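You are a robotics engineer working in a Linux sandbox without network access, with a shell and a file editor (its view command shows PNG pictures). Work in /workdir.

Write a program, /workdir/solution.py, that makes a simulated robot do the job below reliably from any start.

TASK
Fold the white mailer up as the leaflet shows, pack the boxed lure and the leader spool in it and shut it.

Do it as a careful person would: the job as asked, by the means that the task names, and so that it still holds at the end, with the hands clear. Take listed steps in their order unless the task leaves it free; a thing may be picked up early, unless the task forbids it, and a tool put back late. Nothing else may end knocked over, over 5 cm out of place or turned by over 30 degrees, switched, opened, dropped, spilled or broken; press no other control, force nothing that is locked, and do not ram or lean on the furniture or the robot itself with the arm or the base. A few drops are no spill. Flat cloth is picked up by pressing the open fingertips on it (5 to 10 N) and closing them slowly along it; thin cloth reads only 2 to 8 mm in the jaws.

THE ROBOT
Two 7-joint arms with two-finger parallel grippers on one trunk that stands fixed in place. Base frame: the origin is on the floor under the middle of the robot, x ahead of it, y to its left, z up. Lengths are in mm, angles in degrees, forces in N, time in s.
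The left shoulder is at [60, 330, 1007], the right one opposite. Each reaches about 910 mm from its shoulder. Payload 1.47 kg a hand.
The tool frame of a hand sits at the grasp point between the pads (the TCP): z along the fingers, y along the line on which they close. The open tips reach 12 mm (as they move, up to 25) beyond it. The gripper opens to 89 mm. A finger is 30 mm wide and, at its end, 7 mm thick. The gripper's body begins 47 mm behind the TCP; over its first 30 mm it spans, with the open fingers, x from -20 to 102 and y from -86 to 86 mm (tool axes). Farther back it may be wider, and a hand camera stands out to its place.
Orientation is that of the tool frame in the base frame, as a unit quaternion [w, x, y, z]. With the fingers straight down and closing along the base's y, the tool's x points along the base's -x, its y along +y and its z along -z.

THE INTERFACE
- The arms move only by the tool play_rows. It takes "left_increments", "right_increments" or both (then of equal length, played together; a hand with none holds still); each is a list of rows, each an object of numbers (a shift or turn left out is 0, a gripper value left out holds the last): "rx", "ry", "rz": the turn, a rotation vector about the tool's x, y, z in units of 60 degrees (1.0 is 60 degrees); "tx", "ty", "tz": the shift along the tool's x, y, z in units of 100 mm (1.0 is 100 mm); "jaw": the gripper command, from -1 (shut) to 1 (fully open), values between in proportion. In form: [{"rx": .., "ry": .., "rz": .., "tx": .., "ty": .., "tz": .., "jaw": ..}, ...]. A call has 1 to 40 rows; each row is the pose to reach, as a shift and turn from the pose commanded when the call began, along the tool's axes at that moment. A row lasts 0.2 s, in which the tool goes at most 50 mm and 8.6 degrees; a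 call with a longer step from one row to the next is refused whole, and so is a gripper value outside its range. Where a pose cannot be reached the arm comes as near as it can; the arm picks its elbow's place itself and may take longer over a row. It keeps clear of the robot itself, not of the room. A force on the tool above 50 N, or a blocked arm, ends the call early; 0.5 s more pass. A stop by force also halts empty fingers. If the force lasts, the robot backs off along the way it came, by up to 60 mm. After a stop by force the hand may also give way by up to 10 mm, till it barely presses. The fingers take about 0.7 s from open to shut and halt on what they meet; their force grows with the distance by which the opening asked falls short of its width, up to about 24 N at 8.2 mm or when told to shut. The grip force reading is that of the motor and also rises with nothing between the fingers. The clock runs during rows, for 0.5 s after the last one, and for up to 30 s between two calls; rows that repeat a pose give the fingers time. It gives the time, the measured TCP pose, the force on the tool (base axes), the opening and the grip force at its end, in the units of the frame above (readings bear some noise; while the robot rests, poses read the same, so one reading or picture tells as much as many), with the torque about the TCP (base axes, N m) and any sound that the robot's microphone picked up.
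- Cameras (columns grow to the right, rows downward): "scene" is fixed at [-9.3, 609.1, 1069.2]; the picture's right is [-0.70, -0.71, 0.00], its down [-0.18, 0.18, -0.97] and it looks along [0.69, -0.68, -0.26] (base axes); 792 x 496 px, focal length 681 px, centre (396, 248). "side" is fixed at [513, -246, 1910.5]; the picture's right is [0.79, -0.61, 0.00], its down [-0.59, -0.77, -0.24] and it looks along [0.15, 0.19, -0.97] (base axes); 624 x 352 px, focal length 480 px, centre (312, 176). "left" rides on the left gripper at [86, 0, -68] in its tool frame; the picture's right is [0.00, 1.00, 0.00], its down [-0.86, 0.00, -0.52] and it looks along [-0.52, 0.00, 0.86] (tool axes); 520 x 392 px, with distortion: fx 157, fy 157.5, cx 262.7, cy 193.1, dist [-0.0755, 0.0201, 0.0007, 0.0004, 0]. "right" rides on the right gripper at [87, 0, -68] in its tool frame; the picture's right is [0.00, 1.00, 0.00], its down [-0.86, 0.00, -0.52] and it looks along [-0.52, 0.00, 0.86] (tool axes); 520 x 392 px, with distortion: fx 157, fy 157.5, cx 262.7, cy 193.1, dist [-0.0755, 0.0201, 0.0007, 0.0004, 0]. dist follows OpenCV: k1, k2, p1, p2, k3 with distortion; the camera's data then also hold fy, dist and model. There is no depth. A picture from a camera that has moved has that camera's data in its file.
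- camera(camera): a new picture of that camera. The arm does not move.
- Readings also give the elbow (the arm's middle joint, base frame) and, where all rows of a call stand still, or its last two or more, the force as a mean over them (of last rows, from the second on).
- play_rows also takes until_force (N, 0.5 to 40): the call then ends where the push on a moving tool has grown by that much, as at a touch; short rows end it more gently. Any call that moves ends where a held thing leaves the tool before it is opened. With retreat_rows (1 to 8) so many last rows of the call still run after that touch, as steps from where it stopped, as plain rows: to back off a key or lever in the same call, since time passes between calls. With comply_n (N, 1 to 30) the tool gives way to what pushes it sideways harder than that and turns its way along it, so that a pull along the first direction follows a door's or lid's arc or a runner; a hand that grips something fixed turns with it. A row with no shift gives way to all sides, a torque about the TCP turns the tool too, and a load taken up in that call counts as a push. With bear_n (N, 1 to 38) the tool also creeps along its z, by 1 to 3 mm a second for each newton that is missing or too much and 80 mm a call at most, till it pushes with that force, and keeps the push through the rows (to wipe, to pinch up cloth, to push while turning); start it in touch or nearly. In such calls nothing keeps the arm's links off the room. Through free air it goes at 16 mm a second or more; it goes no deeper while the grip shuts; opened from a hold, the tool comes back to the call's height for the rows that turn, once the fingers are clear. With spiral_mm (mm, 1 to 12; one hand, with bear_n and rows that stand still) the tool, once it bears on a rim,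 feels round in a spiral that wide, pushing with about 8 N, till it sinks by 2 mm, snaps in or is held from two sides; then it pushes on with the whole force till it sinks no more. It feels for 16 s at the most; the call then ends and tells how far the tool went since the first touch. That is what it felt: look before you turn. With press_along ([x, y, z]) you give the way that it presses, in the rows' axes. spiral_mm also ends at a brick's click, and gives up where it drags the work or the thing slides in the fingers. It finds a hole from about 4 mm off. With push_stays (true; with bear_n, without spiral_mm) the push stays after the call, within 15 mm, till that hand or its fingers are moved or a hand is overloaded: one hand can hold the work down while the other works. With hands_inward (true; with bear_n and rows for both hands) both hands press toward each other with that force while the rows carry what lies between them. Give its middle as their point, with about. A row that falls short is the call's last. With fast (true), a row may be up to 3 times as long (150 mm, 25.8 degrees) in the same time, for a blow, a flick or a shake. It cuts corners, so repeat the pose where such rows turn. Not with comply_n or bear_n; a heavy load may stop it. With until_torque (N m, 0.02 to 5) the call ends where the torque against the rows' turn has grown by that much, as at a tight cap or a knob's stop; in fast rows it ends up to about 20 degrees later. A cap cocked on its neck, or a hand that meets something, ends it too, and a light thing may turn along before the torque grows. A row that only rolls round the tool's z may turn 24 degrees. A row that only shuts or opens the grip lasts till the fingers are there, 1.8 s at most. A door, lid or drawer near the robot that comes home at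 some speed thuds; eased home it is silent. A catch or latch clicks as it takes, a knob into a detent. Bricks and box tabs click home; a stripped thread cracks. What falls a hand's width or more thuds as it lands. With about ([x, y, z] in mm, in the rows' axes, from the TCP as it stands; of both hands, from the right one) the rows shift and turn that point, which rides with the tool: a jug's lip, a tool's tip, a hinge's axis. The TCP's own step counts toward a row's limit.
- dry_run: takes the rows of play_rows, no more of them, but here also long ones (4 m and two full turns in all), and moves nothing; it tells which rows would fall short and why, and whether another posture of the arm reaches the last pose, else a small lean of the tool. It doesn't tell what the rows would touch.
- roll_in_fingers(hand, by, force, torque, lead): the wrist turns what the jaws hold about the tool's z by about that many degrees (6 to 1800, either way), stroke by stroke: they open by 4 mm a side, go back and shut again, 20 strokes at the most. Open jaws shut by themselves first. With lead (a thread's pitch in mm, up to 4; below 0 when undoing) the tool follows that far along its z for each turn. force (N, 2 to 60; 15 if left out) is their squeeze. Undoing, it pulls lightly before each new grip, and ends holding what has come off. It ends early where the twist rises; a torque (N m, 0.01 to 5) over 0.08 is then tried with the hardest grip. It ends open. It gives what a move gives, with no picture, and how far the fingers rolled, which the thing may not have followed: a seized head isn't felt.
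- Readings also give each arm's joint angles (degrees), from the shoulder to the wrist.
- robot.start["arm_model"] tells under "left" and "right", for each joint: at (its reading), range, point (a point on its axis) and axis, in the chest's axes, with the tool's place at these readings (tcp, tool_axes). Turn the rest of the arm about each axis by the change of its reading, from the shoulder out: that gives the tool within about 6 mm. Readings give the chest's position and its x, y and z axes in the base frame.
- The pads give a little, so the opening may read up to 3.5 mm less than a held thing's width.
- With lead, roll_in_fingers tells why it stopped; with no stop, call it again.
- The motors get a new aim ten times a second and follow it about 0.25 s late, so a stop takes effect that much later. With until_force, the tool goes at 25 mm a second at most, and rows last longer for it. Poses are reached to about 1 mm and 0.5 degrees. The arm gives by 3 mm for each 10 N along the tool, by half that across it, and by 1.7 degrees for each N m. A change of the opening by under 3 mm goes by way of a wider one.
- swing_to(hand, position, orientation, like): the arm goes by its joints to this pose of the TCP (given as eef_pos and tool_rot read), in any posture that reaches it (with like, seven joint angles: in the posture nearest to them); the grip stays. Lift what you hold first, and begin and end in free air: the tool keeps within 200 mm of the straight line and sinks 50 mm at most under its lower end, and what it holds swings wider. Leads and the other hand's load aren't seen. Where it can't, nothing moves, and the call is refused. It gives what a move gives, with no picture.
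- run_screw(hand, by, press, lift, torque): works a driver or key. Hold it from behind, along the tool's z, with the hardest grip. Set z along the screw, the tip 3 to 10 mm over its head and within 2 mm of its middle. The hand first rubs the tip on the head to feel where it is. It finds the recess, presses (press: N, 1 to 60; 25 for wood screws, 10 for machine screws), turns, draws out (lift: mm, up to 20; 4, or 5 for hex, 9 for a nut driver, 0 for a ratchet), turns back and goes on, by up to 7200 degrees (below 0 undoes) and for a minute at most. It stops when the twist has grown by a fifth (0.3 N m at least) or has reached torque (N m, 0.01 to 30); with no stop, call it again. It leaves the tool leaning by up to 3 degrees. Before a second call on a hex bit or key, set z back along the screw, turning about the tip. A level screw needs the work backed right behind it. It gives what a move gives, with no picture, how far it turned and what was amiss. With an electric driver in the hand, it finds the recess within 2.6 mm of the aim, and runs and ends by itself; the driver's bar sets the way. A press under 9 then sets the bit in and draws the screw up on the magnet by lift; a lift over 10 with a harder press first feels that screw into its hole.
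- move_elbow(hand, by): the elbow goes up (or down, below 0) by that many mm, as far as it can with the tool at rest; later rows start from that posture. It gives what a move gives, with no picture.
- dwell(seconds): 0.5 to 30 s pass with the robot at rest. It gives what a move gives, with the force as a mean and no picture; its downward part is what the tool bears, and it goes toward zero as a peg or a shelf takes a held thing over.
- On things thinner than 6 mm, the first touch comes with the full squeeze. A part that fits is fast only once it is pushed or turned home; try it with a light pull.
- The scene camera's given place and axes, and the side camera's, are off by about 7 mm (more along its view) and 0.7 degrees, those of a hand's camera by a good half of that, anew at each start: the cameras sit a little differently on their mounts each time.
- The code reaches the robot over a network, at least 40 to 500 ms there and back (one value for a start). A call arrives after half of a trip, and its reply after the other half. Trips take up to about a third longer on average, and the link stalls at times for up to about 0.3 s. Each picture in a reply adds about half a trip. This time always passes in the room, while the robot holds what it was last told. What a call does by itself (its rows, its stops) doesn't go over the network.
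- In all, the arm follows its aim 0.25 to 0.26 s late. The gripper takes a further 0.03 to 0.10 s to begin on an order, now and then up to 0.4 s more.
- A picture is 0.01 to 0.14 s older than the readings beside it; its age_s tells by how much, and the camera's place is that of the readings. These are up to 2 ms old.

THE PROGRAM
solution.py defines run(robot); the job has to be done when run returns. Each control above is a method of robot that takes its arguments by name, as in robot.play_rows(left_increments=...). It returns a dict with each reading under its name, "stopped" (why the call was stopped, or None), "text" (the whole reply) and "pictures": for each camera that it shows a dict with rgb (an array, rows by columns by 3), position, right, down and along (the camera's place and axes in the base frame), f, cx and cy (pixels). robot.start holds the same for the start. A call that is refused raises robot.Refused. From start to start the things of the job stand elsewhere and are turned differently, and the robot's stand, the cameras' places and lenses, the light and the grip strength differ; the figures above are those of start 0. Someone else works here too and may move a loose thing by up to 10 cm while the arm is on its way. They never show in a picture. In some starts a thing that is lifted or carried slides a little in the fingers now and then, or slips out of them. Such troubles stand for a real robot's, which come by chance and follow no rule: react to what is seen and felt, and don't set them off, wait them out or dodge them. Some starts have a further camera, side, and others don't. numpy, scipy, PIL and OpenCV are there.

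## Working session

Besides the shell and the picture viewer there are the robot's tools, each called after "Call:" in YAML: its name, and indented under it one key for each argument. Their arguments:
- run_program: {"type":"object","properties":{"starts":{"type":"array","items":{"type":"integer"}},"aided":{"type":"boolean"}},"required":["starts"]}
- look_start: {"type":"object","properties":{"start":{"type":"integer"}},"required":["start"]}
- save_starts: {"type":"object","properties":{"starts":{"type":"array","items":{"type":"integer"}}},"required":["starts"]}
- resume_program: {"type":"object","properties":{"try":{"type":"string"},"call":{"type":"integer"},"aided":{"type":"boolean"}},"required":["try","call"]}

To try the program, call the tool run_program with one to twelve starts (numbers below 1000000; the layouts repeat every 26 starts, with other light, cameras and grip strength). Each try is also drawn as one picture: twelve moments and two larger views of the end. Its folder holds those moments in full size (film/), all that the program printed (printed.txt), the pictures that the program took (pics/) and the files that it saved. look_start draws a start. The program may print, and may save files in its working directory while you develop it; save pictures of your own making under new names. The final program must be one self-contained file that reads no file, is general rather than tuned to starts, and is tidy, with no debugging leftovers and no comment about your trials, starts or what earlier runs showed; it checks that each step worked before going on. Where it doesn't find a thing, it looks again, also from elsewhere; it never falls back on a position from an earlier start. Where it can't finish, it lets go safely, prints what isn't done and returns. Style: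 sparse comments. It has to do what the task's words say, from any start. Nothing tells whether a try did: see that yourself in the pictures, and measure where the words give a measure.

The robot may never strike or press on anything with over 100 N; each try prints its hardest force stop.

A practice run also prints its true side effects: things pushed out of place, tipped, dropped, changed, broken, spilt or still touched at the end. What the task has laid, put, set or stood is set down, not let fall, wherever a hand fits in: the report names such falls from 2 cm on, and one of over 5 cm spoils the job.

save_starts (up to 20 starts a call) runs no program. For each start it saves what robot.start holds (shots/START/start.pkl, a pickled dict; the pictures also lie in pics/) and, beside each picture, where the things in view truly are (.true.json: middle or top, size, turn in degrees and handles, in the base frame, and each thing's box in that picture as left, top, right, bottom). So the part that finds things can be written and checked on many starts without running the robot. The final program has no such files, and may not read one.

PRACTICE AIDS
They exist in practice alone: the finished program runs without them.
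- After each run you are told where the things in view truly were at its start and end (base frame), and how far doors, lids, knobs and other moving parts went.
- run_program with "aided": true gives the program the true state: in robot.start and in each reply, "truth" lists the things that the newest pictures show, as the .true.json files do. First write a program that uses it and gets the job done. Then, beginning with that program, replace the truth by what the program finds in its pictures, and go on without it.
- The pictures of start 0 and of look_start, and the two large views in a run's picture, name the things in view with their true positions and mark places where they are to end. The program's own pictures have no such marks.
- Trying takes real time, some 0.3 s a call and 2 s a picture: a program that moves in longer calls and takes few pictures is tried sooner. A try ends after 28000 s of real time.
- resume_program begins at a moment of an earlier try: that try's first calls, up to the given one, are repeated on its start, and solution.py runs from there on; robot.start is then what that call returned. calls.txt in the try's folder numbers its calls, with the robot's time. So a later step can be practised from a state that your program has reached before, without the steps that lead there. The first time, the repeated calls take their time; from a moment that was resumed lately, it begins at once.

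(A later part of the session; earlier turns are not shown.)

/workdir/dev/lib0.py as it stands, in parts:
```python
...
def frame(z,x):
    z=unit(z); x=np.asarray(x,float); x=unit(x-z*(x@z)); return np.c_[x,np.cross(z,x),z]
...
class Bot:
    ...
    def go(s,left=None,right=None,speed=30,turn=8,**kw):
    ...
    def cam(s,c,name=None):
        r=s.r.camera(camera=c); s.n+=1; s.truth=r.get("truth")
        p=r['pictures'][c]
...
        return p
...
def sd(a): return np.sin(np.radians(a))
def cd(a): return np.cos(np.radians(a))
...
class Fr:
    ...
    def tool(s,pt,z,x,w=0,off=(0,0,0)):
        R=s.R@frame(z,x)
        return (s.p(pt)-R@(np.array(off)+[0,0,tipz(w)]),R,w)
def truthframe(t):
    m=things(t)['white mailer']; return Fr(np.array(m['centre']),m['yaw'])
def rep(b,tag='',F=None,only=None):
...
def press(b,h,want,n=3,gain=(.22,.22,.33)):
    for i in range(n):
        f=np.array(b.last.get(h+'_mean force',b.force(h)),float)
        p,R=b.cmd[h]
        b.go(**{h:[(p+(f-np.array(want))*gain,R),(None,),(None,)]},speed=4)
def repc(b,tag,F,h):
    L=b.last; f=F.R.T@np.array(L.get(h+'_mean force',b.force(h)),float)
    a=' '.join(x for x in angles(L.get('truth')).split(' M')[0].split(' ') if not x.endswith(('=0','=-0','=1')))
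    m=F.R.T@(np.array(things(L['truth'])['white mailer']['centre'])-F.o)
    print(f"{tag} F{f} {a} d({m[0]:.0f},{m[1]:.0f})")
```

View /tmp/a.png

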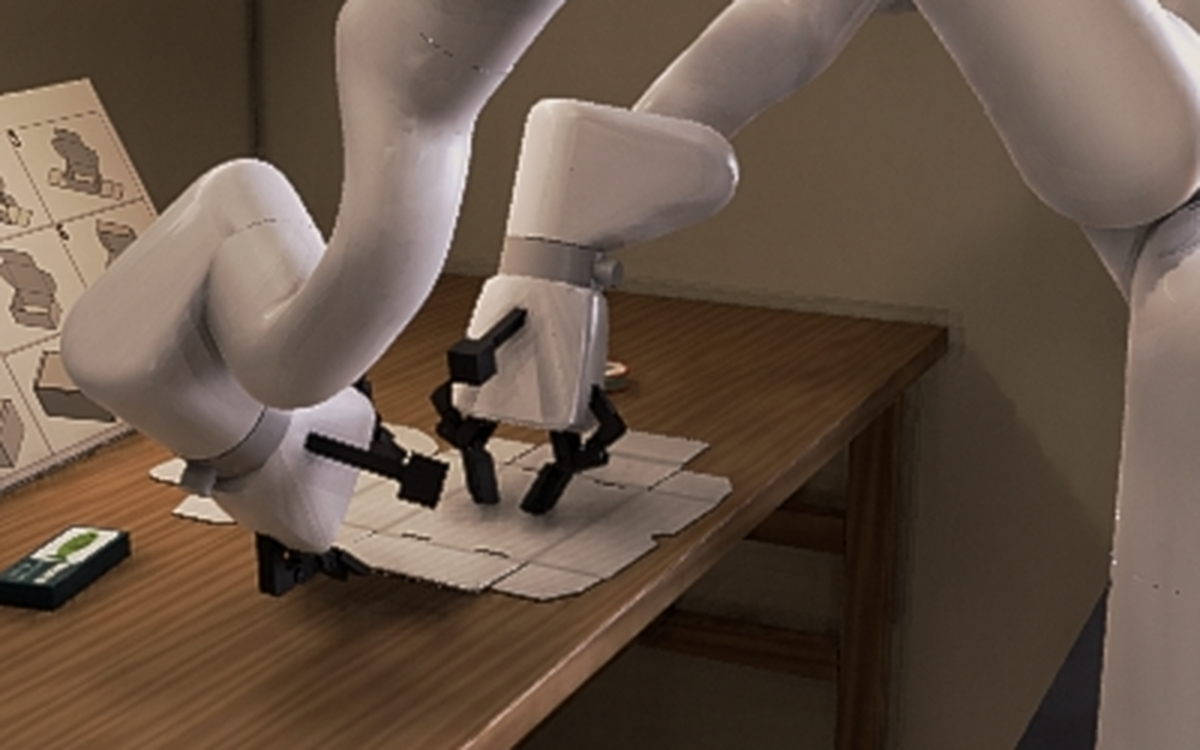

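```bash
cd /workdir; ls; ls dev runs; cat dev/lib0.py; cat lg
```

```text
dev
lg
pics
runs
shots
solution.py
start0
summ.py
dev:
e1.py
e2.py
e3.py
e4.py
e5.py
lib0.py
vis0.py

runs:
003_start0
004_start0
005_start23
006_start23
007_start23
008_start23
009_start23
010_start23
011_start23
012_start23
013_start23
014_start23
015_start23
016_start23
import numpy as np, cv2, pickle, json
_log=open('log.txt','w',buffering=1)
def print(*a): _log.write(' '.join(str(x) for x in a)+'\n')
from scipy.spatial.transform import Rotation as Rot, Slerp
np.set_printoptions(precision=1, suppress=True, linewidth=200)
def unit(v):
    v=np.asarray(v,float); return v/np.linalg.norm(v)
def frame(z,x):
    z=unit(z); x=np.asarray(x,float); x=unit(x-z*(x@z)); return np.c_[x,np.cross(z,x),z]
def rotm(axis,deg): return Rot.from_rotvec(unit(axis)*np.radians(deg)).as_matrix()
def q2m(q): return Rot.from_quat([q[1],q[2],q[3],q[0]]).as_matrix()
def m2q(R):
    q=Rot.from_matrix(R).as_quat(); return [float(q[3]),float(q[0]),float(q[1]),float(q[2])]
DOWN=frame([0,0,-1],[-1,0,0])
class Bot:
    def __init__(s,robot):
        s.r=robot; s.last=robot.start; s.cmd={}; s.jaw={}; s.n=0
        for h in ('left','right'):
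            s.cmd[h]=s.pose(h); s.jaw[h]=float(np.clip(s.last[h+'_gripper_width']/44.5-1,-1,1))
    def pose(s,h): return np.array(s.last[h+'_eef_pos'],float),q2m(s.last[h+'_tool_rot'])
    def force(s,h): return np.array(s.last[h+'_contact_force'])
    def rows(s,h,way,speed,turn):
        p,R=s.cmd[h]; j=s.jaw[h]; out=[]
        for w in way:
            p2=p if w[0] is None else np.asarray(w[0],float); R2=R if len(w)<2 or w[1] is None else w[1]
            j2=j if len(w)<3 or w[2] is None else w[2]/44.5-1
            rv=Rot.from_matrix(R.T@R2).as_rotvec()
            n=max(1,int(np.ceil(np.linalg.norm(p2-p)/speed)),int(np.ceil(np.degrees(np.linalg.norm(rv))/turn)), int(np.ceil(abs(j2-j)/.6)))
            for i in range(1,n+1):
                out.append((p+(p2-p)*i/n,R@Rot.from_rotvec(rv*i/n).as_matrix(),j+(j2-j)*i/n))
            p,R,j=p2,R2,j2
        return out
    def go(s,left=None,right=None,speed=30,turn=8,**kw):
        T={h:s.rows(h,w,speed,turn) for h,w in (('left',left),('right',right)) if w}
        n=max(len(t) for t in T.values())
        for h in T: T[h]+= [T[h][-1]]*(n-len(T[h]))
        for a in range(0,n,40):
            args={}
            for h,t in T.items():
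                p0,R0=s.cmd[h]; rows=[]
                for p,R,j in t[a:a+40]:
                    d=R0.T@(p-p0)/100; rv=np.degrees(Rot.from_matrix(R0.T@R).as_rotvec())/60
                    rows.append(dict(tx=float(d[0]),ty=float(d[1]),tz=float(d[2]),rx=float(rv[0]),ry=float(rv[1]),rz=float(rv[2]),jaw=float(np.clip(j,-1,1))))
                args[h+'_increments']=rows
            s.last=s.r.play_rows(**args,**kw); s.n+=1
            for h,t in T.items():
                p,R,j=t[a:a+40][-1]; s.jaw[h]=j
                bad=[k+': '+str(v) for k,v in s.last.items() if k.startswith(h+' hand')]
                if bad: print('  !!',bad)
                if s.last['stopped'] and "row's line" in s.last['stopped']:
                    pm,Rm=s.pose(h); pts=[s.cmd[h]]+[x[:2] for x in t[a:a+40]]
                    k=min(int(s.last['stopped'].split('row ')[1].split()[0]),len(pts)-1); best=None
                    for i in range(max(0,k-4),k):
                        d=pts[i+1][0]-pts[i][0]; f=np.clip((pm-pts[i][0])@d/max(d@d,1e-9),0,1); q=pts[i][0]+f*d
                        if best is None or np.linalg.norm(q-pm)<best[0]: best=(np.linalg.norm(q-pm),q,pts[i+1][1] if f>.5 else pts[i][1])
                    s.cmd[h]=best[1:]
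                elif bad or s.last['stopped'] or 'bear_n' in kw or 'comply_n' in kw: s.cmd[h]=s.pose(h)
                else:
                    s.cmd[h]=(p,R)
                    e=np.linalg.norm(s.pose(h)[0]-p)
                    if e>25: print('  !! off',h,round(e,1))
            if s.last['stopped']:
                print('  stopped:',s.last['stopped'][:70]); break
        return s.last
    def show(s,tag=''):
        L=s.last
        print(f"[{s.n}] {tag} t={L['time']}",*[f"| {h[0]} {np.array(L[h+'_eef_pos'])} F{s.force(h)} w{L[h+'_gripper_width']}" for h in ('left','right')], L.get('sound',''))
    def cam(s,c,name=None):
        r=s.r.camera(camera=c); s.n+=1; s.truth=r.get("truth")
        p=r['pictures'][c]
        if name: pickle.dump((p,r.get('truth'),{k:v for k,v in s.last.items() if k not in("pictures","truth")}),open(name+'.pkl','wb'))
        return p
def things(t):
    if isinstance(t,dict): t=t.get('things',t)
    return {x['name']:x for x in t}

def extra(L):
    std=('eef_pos','tool_rot','contact_force','ft_torque','gripper_width','gripper_force','joint angles','elbow')
    return [l for l in L['text'].split('\n') if not (l.split(':')[0].split('_',1)[-1] in std or l.startswith(('time','chest')) or 'joints allow' in l)]
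TIPW=[0,10,20,40,60,75,89]; TIPZ=[24.6,25.2,25.3,24.3,21.0,17.3,12.5]
def tipz(w): return float(np.interp(w,TIPW,TIPZ))
def sd(a): return np.sin(np.radians(a))
def cd(a): return np.cos(np.radians(a))
SHORT={'front wall':'F','back wall':'B','lid':'lid','tuck flap':'tuck'}
for sdn in ('left','right'):
    for k,v in {'front ear':'fe','back ear':'be','outer wall':'ow','wall top':'wt','inner wall':'iw','lid wing':'wing'}.items(): SHORT[sdn+' '+k]=sdn[0]+v
def angles(t):
    if not t: return ''
    T=things(t); o=[]
    for k,v in SHORT.items():
        if 'white mailer '+k in T: o.append(f"{v}={T['white mailer '+k]['now']:.0f}")
    m=T.get('white mailer')
    if m: o.append(f"M{m['centre']} {m['yaw']} t{m['tilt']}")
    return ' '.join(o)
class Fr:
    def __init__(s,c,yaw):
        s.o=np.r_[c[:2],740.]; s.R=rotm([0,0,1],yaw); s.yaw=yaw
    def p(s,*a): return s.o+s.R@np.ravel(a)
    def tool(s,pt,z,x,w=0,off=(0,0,0)):
        R=s.R@frame(z,x)
        return (s.p(pt)-R@(np.array(off)+[0,0,tipz(w)]),R,w)
def truthframe(t):
    m=things(t)['white mailer']; return Fr(np.array(m['centre']),m['yaw'])
def rep(b,tag='',F=None,only=None):
    L=b.last; o=[]
    for h in ('left','right'):
        f=np.array(L.get(h+'_mean force',b.force(h)),float)
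        if F is not None:
            p,R=b.pose(h); o.append(f"{h[0]}{F.R.T@(p+R[:,2]*tipz(L[h+'_gripper_width'])-F.o)}"); f=F.R.T@f
        o.append(f"F{f}")
    a=angles(L.get('truth'))
    a=' '.join(x for x in a.split(' ') if not x.endswith(('=0','=-0')))
    print(f"[{b.n}] {tag}",*o,a,*[e[:60] for e in extra(L) if 'mean force' not in e and 'still press' not in e and 'stopped' not in e])
def press(b,h,want,n=3,gain=(.22,.22,.33)):
    for i in range(n):
        f=np.array(b.last.get(h+'_mean force',b.force(h)),float)
        p,R=b.cmd[h]
        b.go(**{h:[(p+(f-np.array(want))*gain,R),(None,),(None,)]},speed=4)
def repc(b,tag,F,h):
    L=b.last; f=F.R.T@np.array(L.get(h+'_mean force',b.force(h)),float)
    a=' '.join(x for x in angles(L.get('truth')).split(' M')[0].split(' ') if not x.endswith(('=0','=-0','=1')))
    m=F.R.T@(np.array(things(L['truth'])['white mailer']['centre'])-F.o)
    print(f"{tag} F{f} {a} d({m[0]:.0f},{m[1]:.0f})")
#!/bin/bash
cd /workdir; d=$(ls -dt runs/* | head -1); echo $d; cut -c1-${W:-230} $d/log.txt | tail -${1:-60}; tail -12 $d/printed.txt
```

View /workdir/start0/pics/000_scene.png

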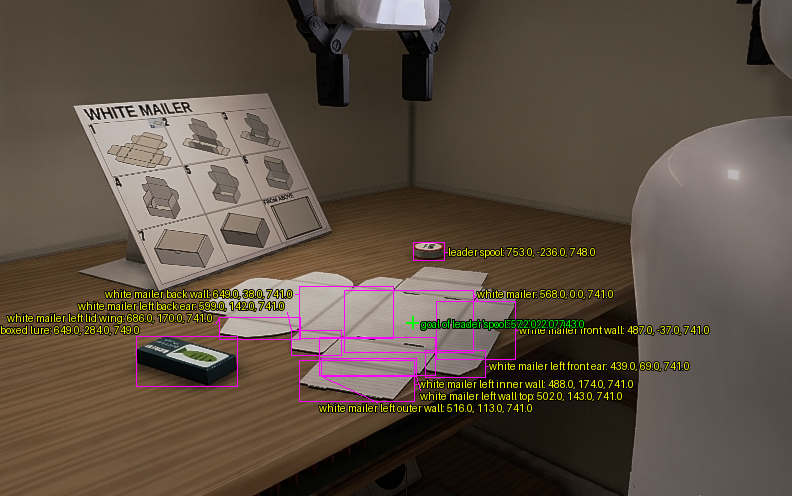

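```bash
cd /workdir; cat dev/e5.py; cat runs/016_start23/log.txt | cut -c1-200; cat dev/vis0.py; python3 -c "
import pickle,json
s=pickle.load(open('shots/23/start.pkl','rb'))
print(s.keys()); print(json.dumps(s['arm_model'])[:2500])"; which mujoco; python3 -c "import mujoco" ; pip list 2>/dev/null | head -40; which gcc g++ cc
```

```text
def run(robot):
    b=Bot(robot); F=truthframe(robot.start['truth'])
    H=lambda z:F.tool([40,0,z],[-sd(20),0,-cd(20)],[-1,0,0],60,(-15,0,0))
    W=70
    def Lp(u,z,t=5,ph=0,v=0,w=W):
        R=rotm([0,1,0],-t)@rotm([1,0,0],0)@frame([0,0,-1],[0,-1,0])@rotm([0,1,0],ph)
        return F.tool([u,v,z],R[:,2],R[:,0],w,(0,w/2,0))
    print(F.R.T@Lp(0,0,30,20)[1])
    b.go(right=[H(120),H(15)]); b.go(left=[Lp(-232,120),Lp(-232,15)])
    b.go(right=[H(0),(None,),(None,)],speed=4)
    press(b,'right',[0,0,20],3); rep(b,'hold',F)
    b.cam('left')
    S=[(None,),(None,)]
    b.go(left=[Lp(-228,-.5),(None,),Lp(-214,-.5)]+S,speed=2); repc(b,'push',F,'left')
    for u,z,t,ph in ((-213,5,6,0),(-212,10,15,0),(-210,15,25,10),(-207,20,40,20),(-195,22,50,20),(-180,25,55,10),(-165,30,55,0)):
        b.go(left=[Lp(u,z,t,ph)]+S,speed=2,turn=4); repc(b,f'{u,z,t}',F,'left')
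    b.cam('scene')
    A=lambda t,r=48:Lp(-93.2-1.5*sd(t)-r*cd(t),1.4-1.5*cd(t)+r*sd(t),55,0,0,0)
    b.go(left=[Lp(-165,30,55,0,0,89),Lp(-215,20,55,0,0,89),Lp(-240,20,55,0,0,89),Lp(-240,15,55,0,0,0),Lp(-240,12,55,0,0,0)],speed=8); repc(b,'rel',F,'left')
[[-0.2 -0.9  0.5]
 [-0.9  0.  -0.3]
 [ 0.3 -0.5 -0.8]]
[6] hold l[-198.     0.1   18.5] F[ 0.1  0.1 -0.3] r[25.   1.2  7. ] F[ 2.1 -2.3 16.5] M[572.0, 48.0, 741.0] -94.0 t0
push F[-7.3  0.5  0.5]  d(0,0)
(-213, 5, 6) F[-7.5  0.8  0.3] lwt=2 liw=2 d(0,0)
(-212, 10, 15) F[-6.9 -0.7  0.5] lwt=4 liw=4 d(1,0)
(-210, 15, 25) F[-6.9 -0.2  0.8] lwt=6 liw=6 d(1,0)
(-207, 20, 40) F[-8.3  1.2  1.3] lwt=8 liw=8 d(4,0)
(-195, 22, 50) F[-10.5   0.7   2.4] lwt=8 liw=9 d(14,1)
(-180, 25, 55) F[-7.4  0.4  0.8] lwt=11 liw=10 d(30,1)
(-165, 30, 55) F[-6.4  0.6  1.8] low=2 lwt=12 liw=12 d(43,1)
rel F[0.3 0.5 0. ]  d(43,1)
import numpy as np, cv2, pickle
def project(p,X):
    D=np.asarray(X,float)-np.array(p['position'])
    z=D@np.array(p['along']); zz=np.maximum(z,1e-3)
    x=D@np.array(p['right'])/zz; y=D@np.array(p['down'])/zz
    ok=z>1
    if p.get('dist') is not None:
        k1,k2,p1,p2,k3=p['dist']; r2=x*x+y*y; ok&=r2<9
        g=1+k1*r2+k2*r2**2+k3*r2**3
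        x,y=x*g+2*p1*x*y+p2*(r2+2*x*x), y*g+p1*(r2+2*y*y)+2*p2*x*y
    uv=np.stack([p['cx']+p['f']*x,p['cy']+p.get('fy',p['f'])*y],-1)
    uv[~ok]=-1e4
    return uv
def ortho(p,c,yaw,z,ur=(-250,250),vr=(-150,320),s=2):
    a=np.radians(yaw); U=np.array([np.cos(a),np.sin(a),0]); V=np.array([-U[1],U[0],0])
    u,v=np.meshgrid(np.arange(ur[0],ur[1],1/s),np.arange(vr[1],vr[0],-1/s))
    X=np.r_[c[:2],z]+u[...,None]*U+v[...,None]*V
    uv=project(p,X).astype(np.float32)
    return cv2.remap(p['rgb'],uv[...,0],uv[...,1],cv2.INTER_CUBIC)
dict_keys(['stopped', 'text', 'time', 'left_eef_pos', 'left_tool_rot', 'left_contact_force', 'left_ft_torque', 'left_gripper_width', 'left_gripper_force', 'left_joint angles', 'left_elbow', 'right_eef_pos', 'right_tool_rot', 'right_contact_force', 'right_ft_torque', 'right_gripper_width', 'right_gripper_force', 'right_joint angles', 'right_elbow', 'chest position', 'chest axes', 'pictures', 'arm_model'])
{"left": {"at": [-40.7, -14.4, -3.16, 126.55, -0.85, 67.84, 136.55], "range": [[-175.0, 175.0], [-116.0, 118.0], [-175.0, 175.0], [-3.0, 181.0], [-175.0, 175.0], [-95.0, 178.0], [-175.0, 175.0]], "point": [[60.0, 330.0, 0.0], [60.0, 330.0, 0.0], [4.7, 282.5, 283.8], [41.4, 317.8, 296.8], [292.1, 556.8, 239.4], [292.1, 556.8, 239.4], [347.3, 609.1, 142.4]], "axis": [[0.0, 0.0, -1.0], [-0.6521, 0.7581, 0.0], [0.1886, 0.1622, -0.9686], [-0.6916, 0.7221, -0.0137], [-0.6724, -0.6368, 0.3772], [-0.6877, 0.726, 0.0], [0.0, 0.0001, 1.0]], "slides": [false, false, false, false, false, false, false], "tcp": [347.3, 609.1, -7.4], "tool_axes": [[-1.0, 0.0, 0.0], [0.0, 1.0, -0.0001], [0.0, -0.0001, -1.0]]}, "right": {"at": [-65.49, 29.68, 87.66, 106.54, -30.89, 74.54, -149.15], "range": [[-175.0, 175.0], [-116.0, 118.0], [-175.0, 175.0], [-3.0, 181.0], [-175.0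, 175.0], [-95.0, 178.0], [-175.0, 175.0]], "point": [[60.0, -330.0, 0.0], [60.0, -330.0, 0.0], [120.2, -462.0, 254.6], [168.7, -441.9, 253.5], [487.6, -297.6, 226.3], [487.6, -297.6, 226.3], [552.8, -258.6, 129.2]], "axis": [[0.0, 0.0, 1.0], [0.9099, 0.4148, 0.0], [0.2054, -0.4505, 0.8688], [-0.3229, 0.8068, 0.4947], [0.8272, 0.4946, -0.2667], [-0.5132, 0.8582, -0.0002], [-0.0001, -0.0003, -1.0]], "slides": [false, false, false, false, false, false, false], "tcp": [552.8, -258.6, -20.6], "tool_axes": [[-1.0, -0.0006, 0.0001], [-0.0006, 1.0, -0.0003], [-0.0001, -0.0003, -1.0]]}}which: no mujoco in (/usr/local/sbin:/usr/local/bin:/usr/sbin:/usr/bin:/sbin:/bin)
which: no gcc in (/usr/local/sbin:/usr/local/bin:/usr/sbin:/usr/bin:/sbin:/bin)
which: no g++ in (/usr/local/sbin:/usr/local/bin:/usr/sbin:/usr/bin:/sbin:/bin)
which: no cc in (/usr/local/sbin:/usr/local/bin:/usr/sbin:/usr/bin:/sbin:/bin)
```

```bash
cd /workdir/dev; cat > e6.py <<'EOF'
S=[(None,),(None,)]
def run(robot):
    b=Bot(robot); F=truthframe(robot.start['truth'])
    H=lambda z:F.tool([45,10,z],[-sd(20),0,-cd(20)],[-1,0,0],0,(-15,0,0))
    W=70
    def Pad(pt,d,cam,t=5,w=W):
        d=np.r_[d,0.]; z=np.array([0,0,-1.])*cd(t)-d*sd(t)*(-1)
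        z=np.array([0,0,-cd(t)])+d*(-sd(t))*(-1)
        R=frame(z,np.r_[cam,0.]); s=np.sign(R[:,1]@d)
        return F.tool(pt,R[:,2],R[:,0],w,(0,s*w/2,0))
    def Pad(pt,d,cam,t=5,w=W):
        d=np.r_[d,0.]
        R=frame(np.array([0,0,-cd(t)])-d*sd(t),np.r_[cam,0.]); s=np.sign(R[:,1]@d)
        return F.tool(pt,R[:,2],R[:,0],w,(0,s*w/2,0))
    b.go(right=[H(120),H(15)]); 
    L=lambda u,z,t=5,w=W:Pad([u,0,z],[-1,0],[0,-1],t,w)
    b.go(left=[L(-232,120),L(-232,15)])
    b.go(right=[H(0)]+S,speed=4)
    press(b,'right',[0,0,26],3); rep(b,'hold',F)
    b.cam('left')
    b.go(left=[L(-228,-.5),(None,),L(-214,-.5)]+S,speed=2); repc(b,'push',F,'left')
    def E(th,pre):
        u=154.3+6.8*cd(th/2)+58.9*cd(th); z=6.8*sd(th/2)+58.9*sd(th)
        return L(-(u-pre),z-.5)
    last=0
    for th in (10,20,30,45,60,75,90):
        b.go(left=[E(a,6) for a in np.arange(last+5,th+1,5)]+S,speed=6); repc(b,f'{th}',F,'left'); last=th
    b.cam('scene')
    b.go(left=[L(-225,40)]+S,speed=6); repc(b,'rel',F,'left')
    b.r.dwell(seconds=5); b.go(left=S); repc(b,'5s',F,'left')
    for u,z in ((-130,35),(-115,20)):
        b.go(left=[L(-200,z,5,89),L(u,z,5,89)]+S,speed=6); repc(b,f'push{u}',F,'left')
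        b.go(left=[L(-200,z,5,89)]+S,speed=8); repc(b,'rel',F,'left')
    b.cam('scene')
    # front wall by pad
    b.go(left=[L(-200,120)])
    H2=lambda z:F.tool([45,-30,z],[-sd(20),-sd(15),-cd(20)],[-1,0,0],0,(-15,0,0))
    b.go(right=[H(30),H(150)])
EOF
cat lib0.py e6.py > ../solution.py
```

```text
(no output)
```

Call:
run_program:
  starts: [23]
  aided: true

```text
start 23: the program ran to its end; ended at 59 s after 26 calls; force stops 0; side effects: none; picture: runs/017_start23/film.png
truly, at the start (base frame, mm): white mailer middle [572.0, 48.0, 741.0], turned -94.0 degrees; boxed lure middle [781.0, 262.0, 749.0], turned 99.0 degrees; white mailer inside top [576.0, 47.0, 743.0], turned -94.0 degrees; leader spool middle [652.0, -338.0, 748.0], turned 86.0 degrees; white mailer right inner wall middle [557.0, -143.0, 741.0], turned to 0.0 degrees (shut 90.0, open 0.0); white mailer right wall top middle [559.0, -110.0, 741.0], turned to 0.0 degrees (shut 90.0, open 0.0); white mailer right outer wall middle [562.0, -76.0, 741.0], turned to -0.0 degrees (shut 90.0, open 0.0); white mailer right back ear middle [651.0, -75.0, 741.0], turned to 0.0 degrees (shut 90.0, open 0.0); white mailer right front ear middle [475.0, -61.0, 741.0], turned to -0.0 degrees (shut 90.0, open 0.0); white mailer right lid wing middle [741.0, -70.0, 741.0], turned to 0.0 degrees (shut 90.0, open 0.0); white mailer back wall middle [661.0, 41.0, 741.0], turned to -0.0 degrees (shut 90.0, open 0.0); white mailer front wall middle [483.0, 55.0, 741.0], turned to 0.0 degrees (shut 90.0, open 0.0); white mailer lid middle [749.0, 34.0, 741.0], turned to -0.0 degrees (shut 90.0, open 0.0)
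truly, at the end (base frame, mm): white mailer middle [573.0, 46.0, 741.0], turned -94.0 degrees; boxed lure middle [781.0, 262.0, 749.0], turned 99.0 degrees; white mailer inside top [577.0, 46.0, 743.0], turned -94.0 degrees; leader spool middle [652.0, -338.0, 748.0], turned 86.0 degrees; white mailer left inner wall middle [585.0, 210.0, 772.0], turned to 75.3 degrees (shut 90.0, open 0.0); white mailer left wall top middle [585.0, 204.0, 742.0], turned to 8.4 degrees (shut 90.0, open 0.0); white mailer left outer wall middle [582.0, 170.0, 742.0], turned to 0.0 degrees (shut 90.0, open 0.0); white mailer left front ear middle [494.0, 169.0, 742.0], turned to -0.0 degrees (shut 90.0, open 0.0); white mailer left back ear middle [670.0, 155.0, 742.0], turned to 0.0 degrees (shut 90.0, open 0.0); white mailer right outer wall middle [564.0, -77.0, 742.0], turned to 0.1 degrees (shut 90.0, open 0.0); white mailer back wall middle [662.0, 40.0, 741.0], turned to 0.0 degrees (shut 90.0, open 0.0); white mailer front wall middle [484.0, 53.0, 742.0], turned to 0.1 degrees (shut 90.0, open 0.0); white mailer right back ear middle [652.0, -76.0, 742.0], turned to 0.0 degrees (shut 90.0, open 0.0); white mailer right wall top middle [561.0, -111.0, 742.0], turned to -0.0 degrees (shut 90.0, open 0.0); white mailer right front ear middle [476.0, -63.0, 742.0], turned to 0.0 degrees (shut 90.0, open 0.0); white mailer right inner wall middle [559.0, -144.0, 742.0], turned to -0.0 degrees (shut 90.0, open 0.0)
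truly, parts that move: white mailer right inner wall turns from 90 (shut) to 0 (open) degrees: 0 at the start, 0 to 0 on the way, -0 at the end; white mailer right wall top turns from 90 (shut) to 0 (open) degrees: 0 at the start, 0 to 0 on the way, -0 at the end; white mailer right outer wall turns from 90 (shut) to 0 (open) degrees: -0 at the start, -0 to 0.1 on the way, 0.1 at the end; white mailer right back ear turns from 90 (shut) to 0 (open) degrees: 0 at the start, 0 to 0 on the way, 0 at the end; white mailer right front ear turns from 90 (shut) to 0 (open) degrees: -0 at the start, -0 to -0 on the way, 0 at the end; white mailer right lid wing turns from 90 (shut) to 0 (open) degrees: 0 at the start, 0 to 0 on the way, 0 at the end; white mailer back wall turns from 90 (shut) to 0 (open) degrees: -0 at the start, -0 to -0 on the way, 0 at the end; white mailer front wall turns from 90 (shut) to 0 (open) degrees: 0 at the start, 0 to 0.1 on the way, 0.1 at the end
```

```bash
cd /workdir; ./lg
```

```text
runs/017_start23
[6] hold l[-198.1   -0.    18.6] F[-0.3  0.1  0. ] r[30.3 10.6  7.4] F[ 3.6 -3.8 22.6] M[572.0, 48.0, 741.0] -94.0 t0
push F[-6.1 -1.5  2.9]  d(0,0)
10 F[-7.1  0.8  0.2] lwt=4 liw=4 d(0,0)
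20 F[-6.8  0.5  1.2] lwt=10 liw=10 d(0,0)
30 F[-6.6 -0.   1.6] lwt=14 liw=14 d(0,0)
45 F[-5.8 -1.2  3.1] lwt=20 liw=25 d(0,0)
60 F[-4.2 -1.5  3.6] lwt=20 liw=42 d(0,0)
75 F[-2.  -0.7  2. ] lwt=20 liw=62 d(0,0)
90 F[-1.  -0.9  1.1] low=3 lwt=19 liw=75 d(-0,1)
rel F[0.2 0.  0.1] lwt=8 liw=37 d(-0,1)
5s F[-0.1  0.3  0.1] lwt=8 liw=37 d(-0,1)
push-130 F[-16.1  -1.8   1.8] low=6 lwt=19 liw=104 d(2,2)
rel F[-0.5 -0.2 -0.1] lwt=8 liw=52 d(2,2)
push-115 F[-4.7  0.3 -1.5] lwt=16 liw=145 d(1,2)
rel F[ 0.1 -0.   0.2] lwt=8 liw=75 d(1,2)
```

```bash
cd /workdir/dev; cat > e7.py <<'EOF'
S=[(None,),(None,)]
def run(robot):
    b=Bot(robot); F=truthframe(robot.start['truth'])
    H=lambda z:F.tool([45,10,z],[-sd(20),0,-cd(20)],[-1,0,0],0,(-15,0,0))
    H=lambda z:F.tool([55,20,z],[-sd(30),0,-cd(30)],[1,0,0],0,(15,0,0))
    H=lambda z:F.tool([55,20,z],[-sd(30),0,-cd(30)],[0,-1,0],0,(0,0,0))
    W=70
    def Pad(pt,d,cam,t=5,w=W):
        d=np.r_[d,0.]
        R=frame(np.array([0,0,-cd(t)])-d*sd(t),np.r_[cam,0.]); s=np.sign(R[:,1]@d)
        return F.tool(pt,R[:,2],R[:,0],w,(0,s*w/2,0))
    b.go(right=[H(120),H(15)]); 
    L=lambda u,z,t=5,w=W:Pad([u,0,z],[-1,0],[0,-1],t,w)
    b.go(left=[L(-232,120),L(-232,15)])
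    b.go(right=[H(0)]+S,speed=4)
    press(b,'right',[0,0,26],3); rep(b,'hold',F)
    b.cam('left')
    b.go(left=[L(-228,-.5),(None,),L(-214,-.5)]+S,speed=2); repc(b,'push',F,'left')
    def E(th,pre):
        u=154.3+6.8*cd(th/2)+58.9*cd(th); z=6.8*sd(th/2)+58.9*sd(th)
        return L(-(u-pre),z-.5)
    b.go(left=[E(a,6) for a in np.arange(5,61,5)]+[L(-175,40),L(-150,40)]+S,speed=6); repc(b,'90',F,'left')
    b.go(left=[L(-215,40)]+S,speed=8); repc(b,'rel',F,'left')
    b.go(left=[L(-150,40)]+S,speed=8); repc(b,'90',F,'left')
    for i in range(2):
        b.last=b.r.dwell(seconds=15); repc(b,'dwell',F,'left')
    b.go(left=[L(-215,40)]+S,speed=8); repc(b,'rel',F,'left')
    b.go(left=[L(-215,100),L(-215,100,5,0),L(-215,40,5,0),L(-140,40,5,0),L(-122,25,5,0),L(-118,12,5,0)]+S,speed=8); repc(b,'flip',F,'left')
    for z in (8,5,2):
        b.go(left=[L(-118,z,5,0)]+S,speed=3); repc(b,f'z{z}',F,'left')
    b.go(left=[L(-122,25,5,0),L(-140,40,5,0),L(-190,45,5,0)]+S,speed=8); repc(b,'rel',F,'left')
    # reverse
    b.go(left=[L(-190,100,5,0),L(-130,100,5,0),L(-130,40,5,0),L(-170,40,5,0),L(-195,25,5,0),L(-200,5,5,0)]+S,speed=8); repc(b,'flat',F,'left')
    b.go(left=[L(-195,25,5,0),L(-170,45,5,0),L(-130,45,5,0)]+S,speed=8); repc(b,'rel',F,'left')
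    b.go(left=[L(-130,120,5,0)])
    # front wall with the pad, camera to the left
    G=lambda v,z,t=5,w=W:Pad([-50,v,z],[0,-1],[1,0],t,w)
    G=lambda v,z,t=5,w=W:Pad([-50,v,z],[0,-1],[-1,0],t,w)
    Gm=Pad([-100,-100,120],[0,-1],[-1,-1])
    G=lambda v,z,t=5,w=W:Pad([-55,v,z],[0,-1],[1,0],t,w)
    b.go(left=[G(-132,120),G(-132,15),G(-128,-.5),(None,),G(-113,-.5)]+S,speed=8); b.cam('left'); repc(b,'push',F,'left')
    E=lambda th,pre:G(-(59+61*cd(th)-pre),61*sd(th)-.5)
    last=0
    for th in (5,10,15,20,30,45,60):
        b.go(left=[E(a,7) for a in np.arange(last+2.5,th+1,2.5)]+S,speed=6); repc(b,f'{th}',F,'left'); last=th
    b.go(left=[G(-140,45)]+S,speed=8); repc(b,'rel',F,'left')
    b.cam('scene')
EOF
cat lib0.py e7.py > ../solution.py
```

```text
(no output)
```

Call:
run_program:
  starts: [23]
  aided: true

```text
start 23: the program ran to its end; ended at 101 s after 33 calls; force stops 0; side effects: mailer is still touched; picture: runs/018_start23/film.png
truly, at the start (base frame, mm): white mailer middle [572.0, 48.0, 741.0], turned -94.0 degrees; boxed lure middle [781.0, 262.0, 749.0], turned 99.0 degrees; white mailer inside top [576.0, 47.0, 743.0], turned -94.0 degrees; leader spool middle [652.0, -338.0, 748.0], turned 86.0 degrees; white mailer right inner wall middle [557.0, -143.0, 741.0], turned to 0.0 degrees (shut 90.0, open 0.0); white mailer right wall top middle [559.0, -110.0, 741.0], turned to 0.0 degrees (shut 90.0, open 0.0); white mailer right outer wall middle [562.0, -76.0, 741.0], turned to -0.0 degrees (shut 90.0, open 0.0); white mailer right back ear middle [651.0, -75.0, 741.0], turned to 0.0 degrees (shut 90.0, open 0.0); white mailer right front ear middle [475.0, -61.0, 741.0], turned to -0.0 degrees (shut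 90.0, open 0.0); white mailer right lid wing middle [741.0, -70.0, 741.0], turned to 0.0 degrees (shut 90.0, open 0.0); white mailer back wall middle [661.0, 41.0, 741.0], turned to -0.0 degrees (shut 90.0, open 0.0); white mailer front wall middle [483.0, 55.0, 741.0], turned to 0.0 degrees (shut 90.0, open 0.0); white mailer lid middle [749.0, 34.0, 741.0], turned to -0.0 degrees (shut 90.0, open 0.0)
truly, at the end (base frame, mm): white mailer middle [573.0, 48.0, 741.0], turned -95.0 degrees; boxed lure middle [781.0, 262.0, 749.0], turned 99.0 degrees; white mailer inside top [577.0, 48.0, 743.0], turned -95.0 degrees; leader spool middle [652.0, -338.0, 748.0], turned 86.0 degrees; white mailer right outer wall middle [563.0, -76.0, 742.0], turned to 0.1 degrees (shut 90.0, open 0.0); white mailer right back ear middle [652.0, -75.0, 742.0], turned to 0.1 degrees (shut 90.0, open 0.0); white mailer right wall top middle [561.0, -109.0, 742.0], turned to -0.0 degrees (shut 90.0, open 0.0); white mailer back wall middle [663.0, 41.0, 741.0], turned to 0.0 degrees (shut 90.0, open 0.0); white mailer right front ear middle [476.0, -61.0, 742.0], turned to 0.0 degrees (shut 90.0, open 0.0); white mailer right inner wall middle [558.0, -142.0, 742.0], turned to -0.0 degrees (shut 90.0, open 0.0); white mailer front wall middle [484.0, 55.0, 742.0], turned to 0.1 degrees (shut 90.0, open 0.0); white mailer left outer wall middle [583.0, 172.0, 741.0], turned to -0.0 degrees (shut 90.0, open 0.0); white mailer left inner wall middle [588.0, 233.0, 760.0], turned to 29.2 degrees (shut 90.0, open 0.0); white mailer left front ear middle [495.0, 171.0, 742.0], turned to -0.0 degrees (shut 90.0, open 0.0); white mailer left wall top middle [586.0, 205.0, 742.0], turned to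 6.0 degrees (shut 90.0, open 0.0); white mailer right lid wing middle [743.0, -71.0, 742.0], turned to 0.0 degrees (shut 90.0, open 0.0)
truly, parts that move: white mailer right inner wall turns from 90 (shut) to 0 (open) degrees: 0 at the start, 0 to 0 on the way, -0 at the end; white mailer right wall top turns from 90 (shut) to 0 (open) degrees: 0 at the start, 0 to 0 on the way, -0 at the end; white mailer right outer wall turns from 90 (shut) to 0 (open) degrees: -0 at the start, -0 to 0.1 on the way, 0.1 at the end; white mailer right back ear turns from 90 (shut) to 0 (open) degrees: 0 at the start, 0 to 0.1 on the way, 0.1 at the end; white mailer right front ear turns from 90 (shut) to 0 (open) degrees: -0 at the start, -0 to -0 on the way, 0 at the end; white mailer right lid wing turns from 90 (shut) to 0 (open) degrees: 0 at the start, 0 to 0 on the way, 0 at the end; white mailer back wall turns from 90 (shut) to 0 (open) degrees: -0 at the start, -0 to -0 on the way, 0 at the end; white mailer front wall turns from 90 (shut) to 0 (open) degrees: 0 at the start, 0 to 0.1 on the way, 0.1 at the end
```

```bash
cd /workdir; ./lg
```

```text
runs/018_start23
[6] hold l[-196.6    0.6   19.3] F[0.  0.1 0. ] r[55.  21.   3.5] F[ 3.  -2.9 22. ] M[572.0, 48.0, 741.0] -94.0 t0
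push F[-6.5  1.1  1. ]  d(0,0)
90 F[-1.4  0.4  1.8] lwt=14 liw=92 d(-0,1)
rel F[ 0.1 -0.1 -0.1] lwt=7 liw=47 d(-0,1)
90 F[-1.7 -0.   0.4] low=2 lwt=15 liw=91 d(-0,1)
dwell F[-1.4  0.2  0.7] low=2 lwt=15 liw=91 d(-0,1)
dwell F[-1.4  0.2  0.8] low=2 lwt=15 liw=91 d(-0,1)
rel F[-0.3  0.1  0.1] lwt=7 liw=52 d(-0,1)
flip F[-0.4  0.7  1. ] lwt=15 liw=154 d(-0,1)
z8 F[ 0.4 -0.1  2.6] lwt=19 liw=154 d(-0,1)
z5 F[0.8 0.7 3.1] lwt=23 liw=154 d(-0,1)
z2 F[1.1 0.  5.9] lwt=26 liw=154 d(-0,1)
rel F[-0.3 -0.1 -0.1] lwt=10 liw=89 d(-0,1)
flat F[-0.3 -0.3  0.3] lwt=2 liw=2 d(-0,1)
rel F[-0.  -0.  -0.1] lwt=6 liw=29 d(-0,1)
  !! ['left hand out of reach, approached as far as the arm can: row 6 (row 6: joint 7 at its end (1 is at the shoulder); short by 7.0 mm and 6.0 degrees)']
push F[-0.2 -0.5  0.8] lwt=6 liw=29 d(-0,1)
  !! ['left hand out of reach, approached as far as the arm can: row 1 (row 1: joint 7 at its end (1 is at the shoulder); short by 6.0 mm and 3.0 degrees)']
5 F[-0.3  0.1 -0.2] lwt=6 liw=29 d(-0,1)
  !! ['left hand out of reach, approached as far as the arm can: row 1 (row 1: joint 7 at its end (1 is at the shoulder); short by 6.0 mm and 3.0 degrees)']
10 F[ 0.8 -0.5 -0.3] lwt=6 liw=29 d(-0,1)
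  !! ['left hand out of reach, approached as far as the arm can: row 1 (row 1: joint 7 at its end (1 is at the shoulder); short by 6.0 mm and 3.0 degrees)']
15 F[ 0.1 -0.2  0.1] lwt=6 liw=29 d(-0,1)
  !! ['left hand out of reach, approached as far as the arm can: row 1 (row 1: joint 7 at its end (1 is at the shoulder); short by 6.0 mm and 3.0 degrees)']
20 F[-0.7  0.4  0.7] lwt=6 liw=29 d(-0,1)
  !! ['left hand out of reach, approached as far as the arm can: row 1 (row 1: joint 7 at its end (1 is at the shoulder); short by 6.0 mm and 3.0 degrees)']
30 F[ 0.5 -0.3 -0.3] lwt=6 liw=29 d(-0,1)
  !! ['left hand out of reach, approached as far as the arm can: row 1 (row 1: joint 7 at its end (1 is at the shoulder); short by 6.0 mm and 3.0 degrees)']
45 F[-0.4 -0.3 -0.6] lwt=6 liw=29 d(-0,1)
  !! ['left hand out of reach, approached as far as the arm can: row 1 (row 1: joint 7 at its end (1 is at the shoulder); short by 6.0 mm and 4.0 degrees)']
60 F[-0.8  0.2  0.5] lwt=6 liw=29 d(-0,1)
  !! ['left hand out of reach, approached as far as the arm can: row 1 (row 1: joint 7 at its end (1 is at the shoulder); short by 7.0 mm and 4.0 degrees)']
rel F[ 0.3 -0.2  0.1] lwt=6 liw=29 d(-0,1)
```

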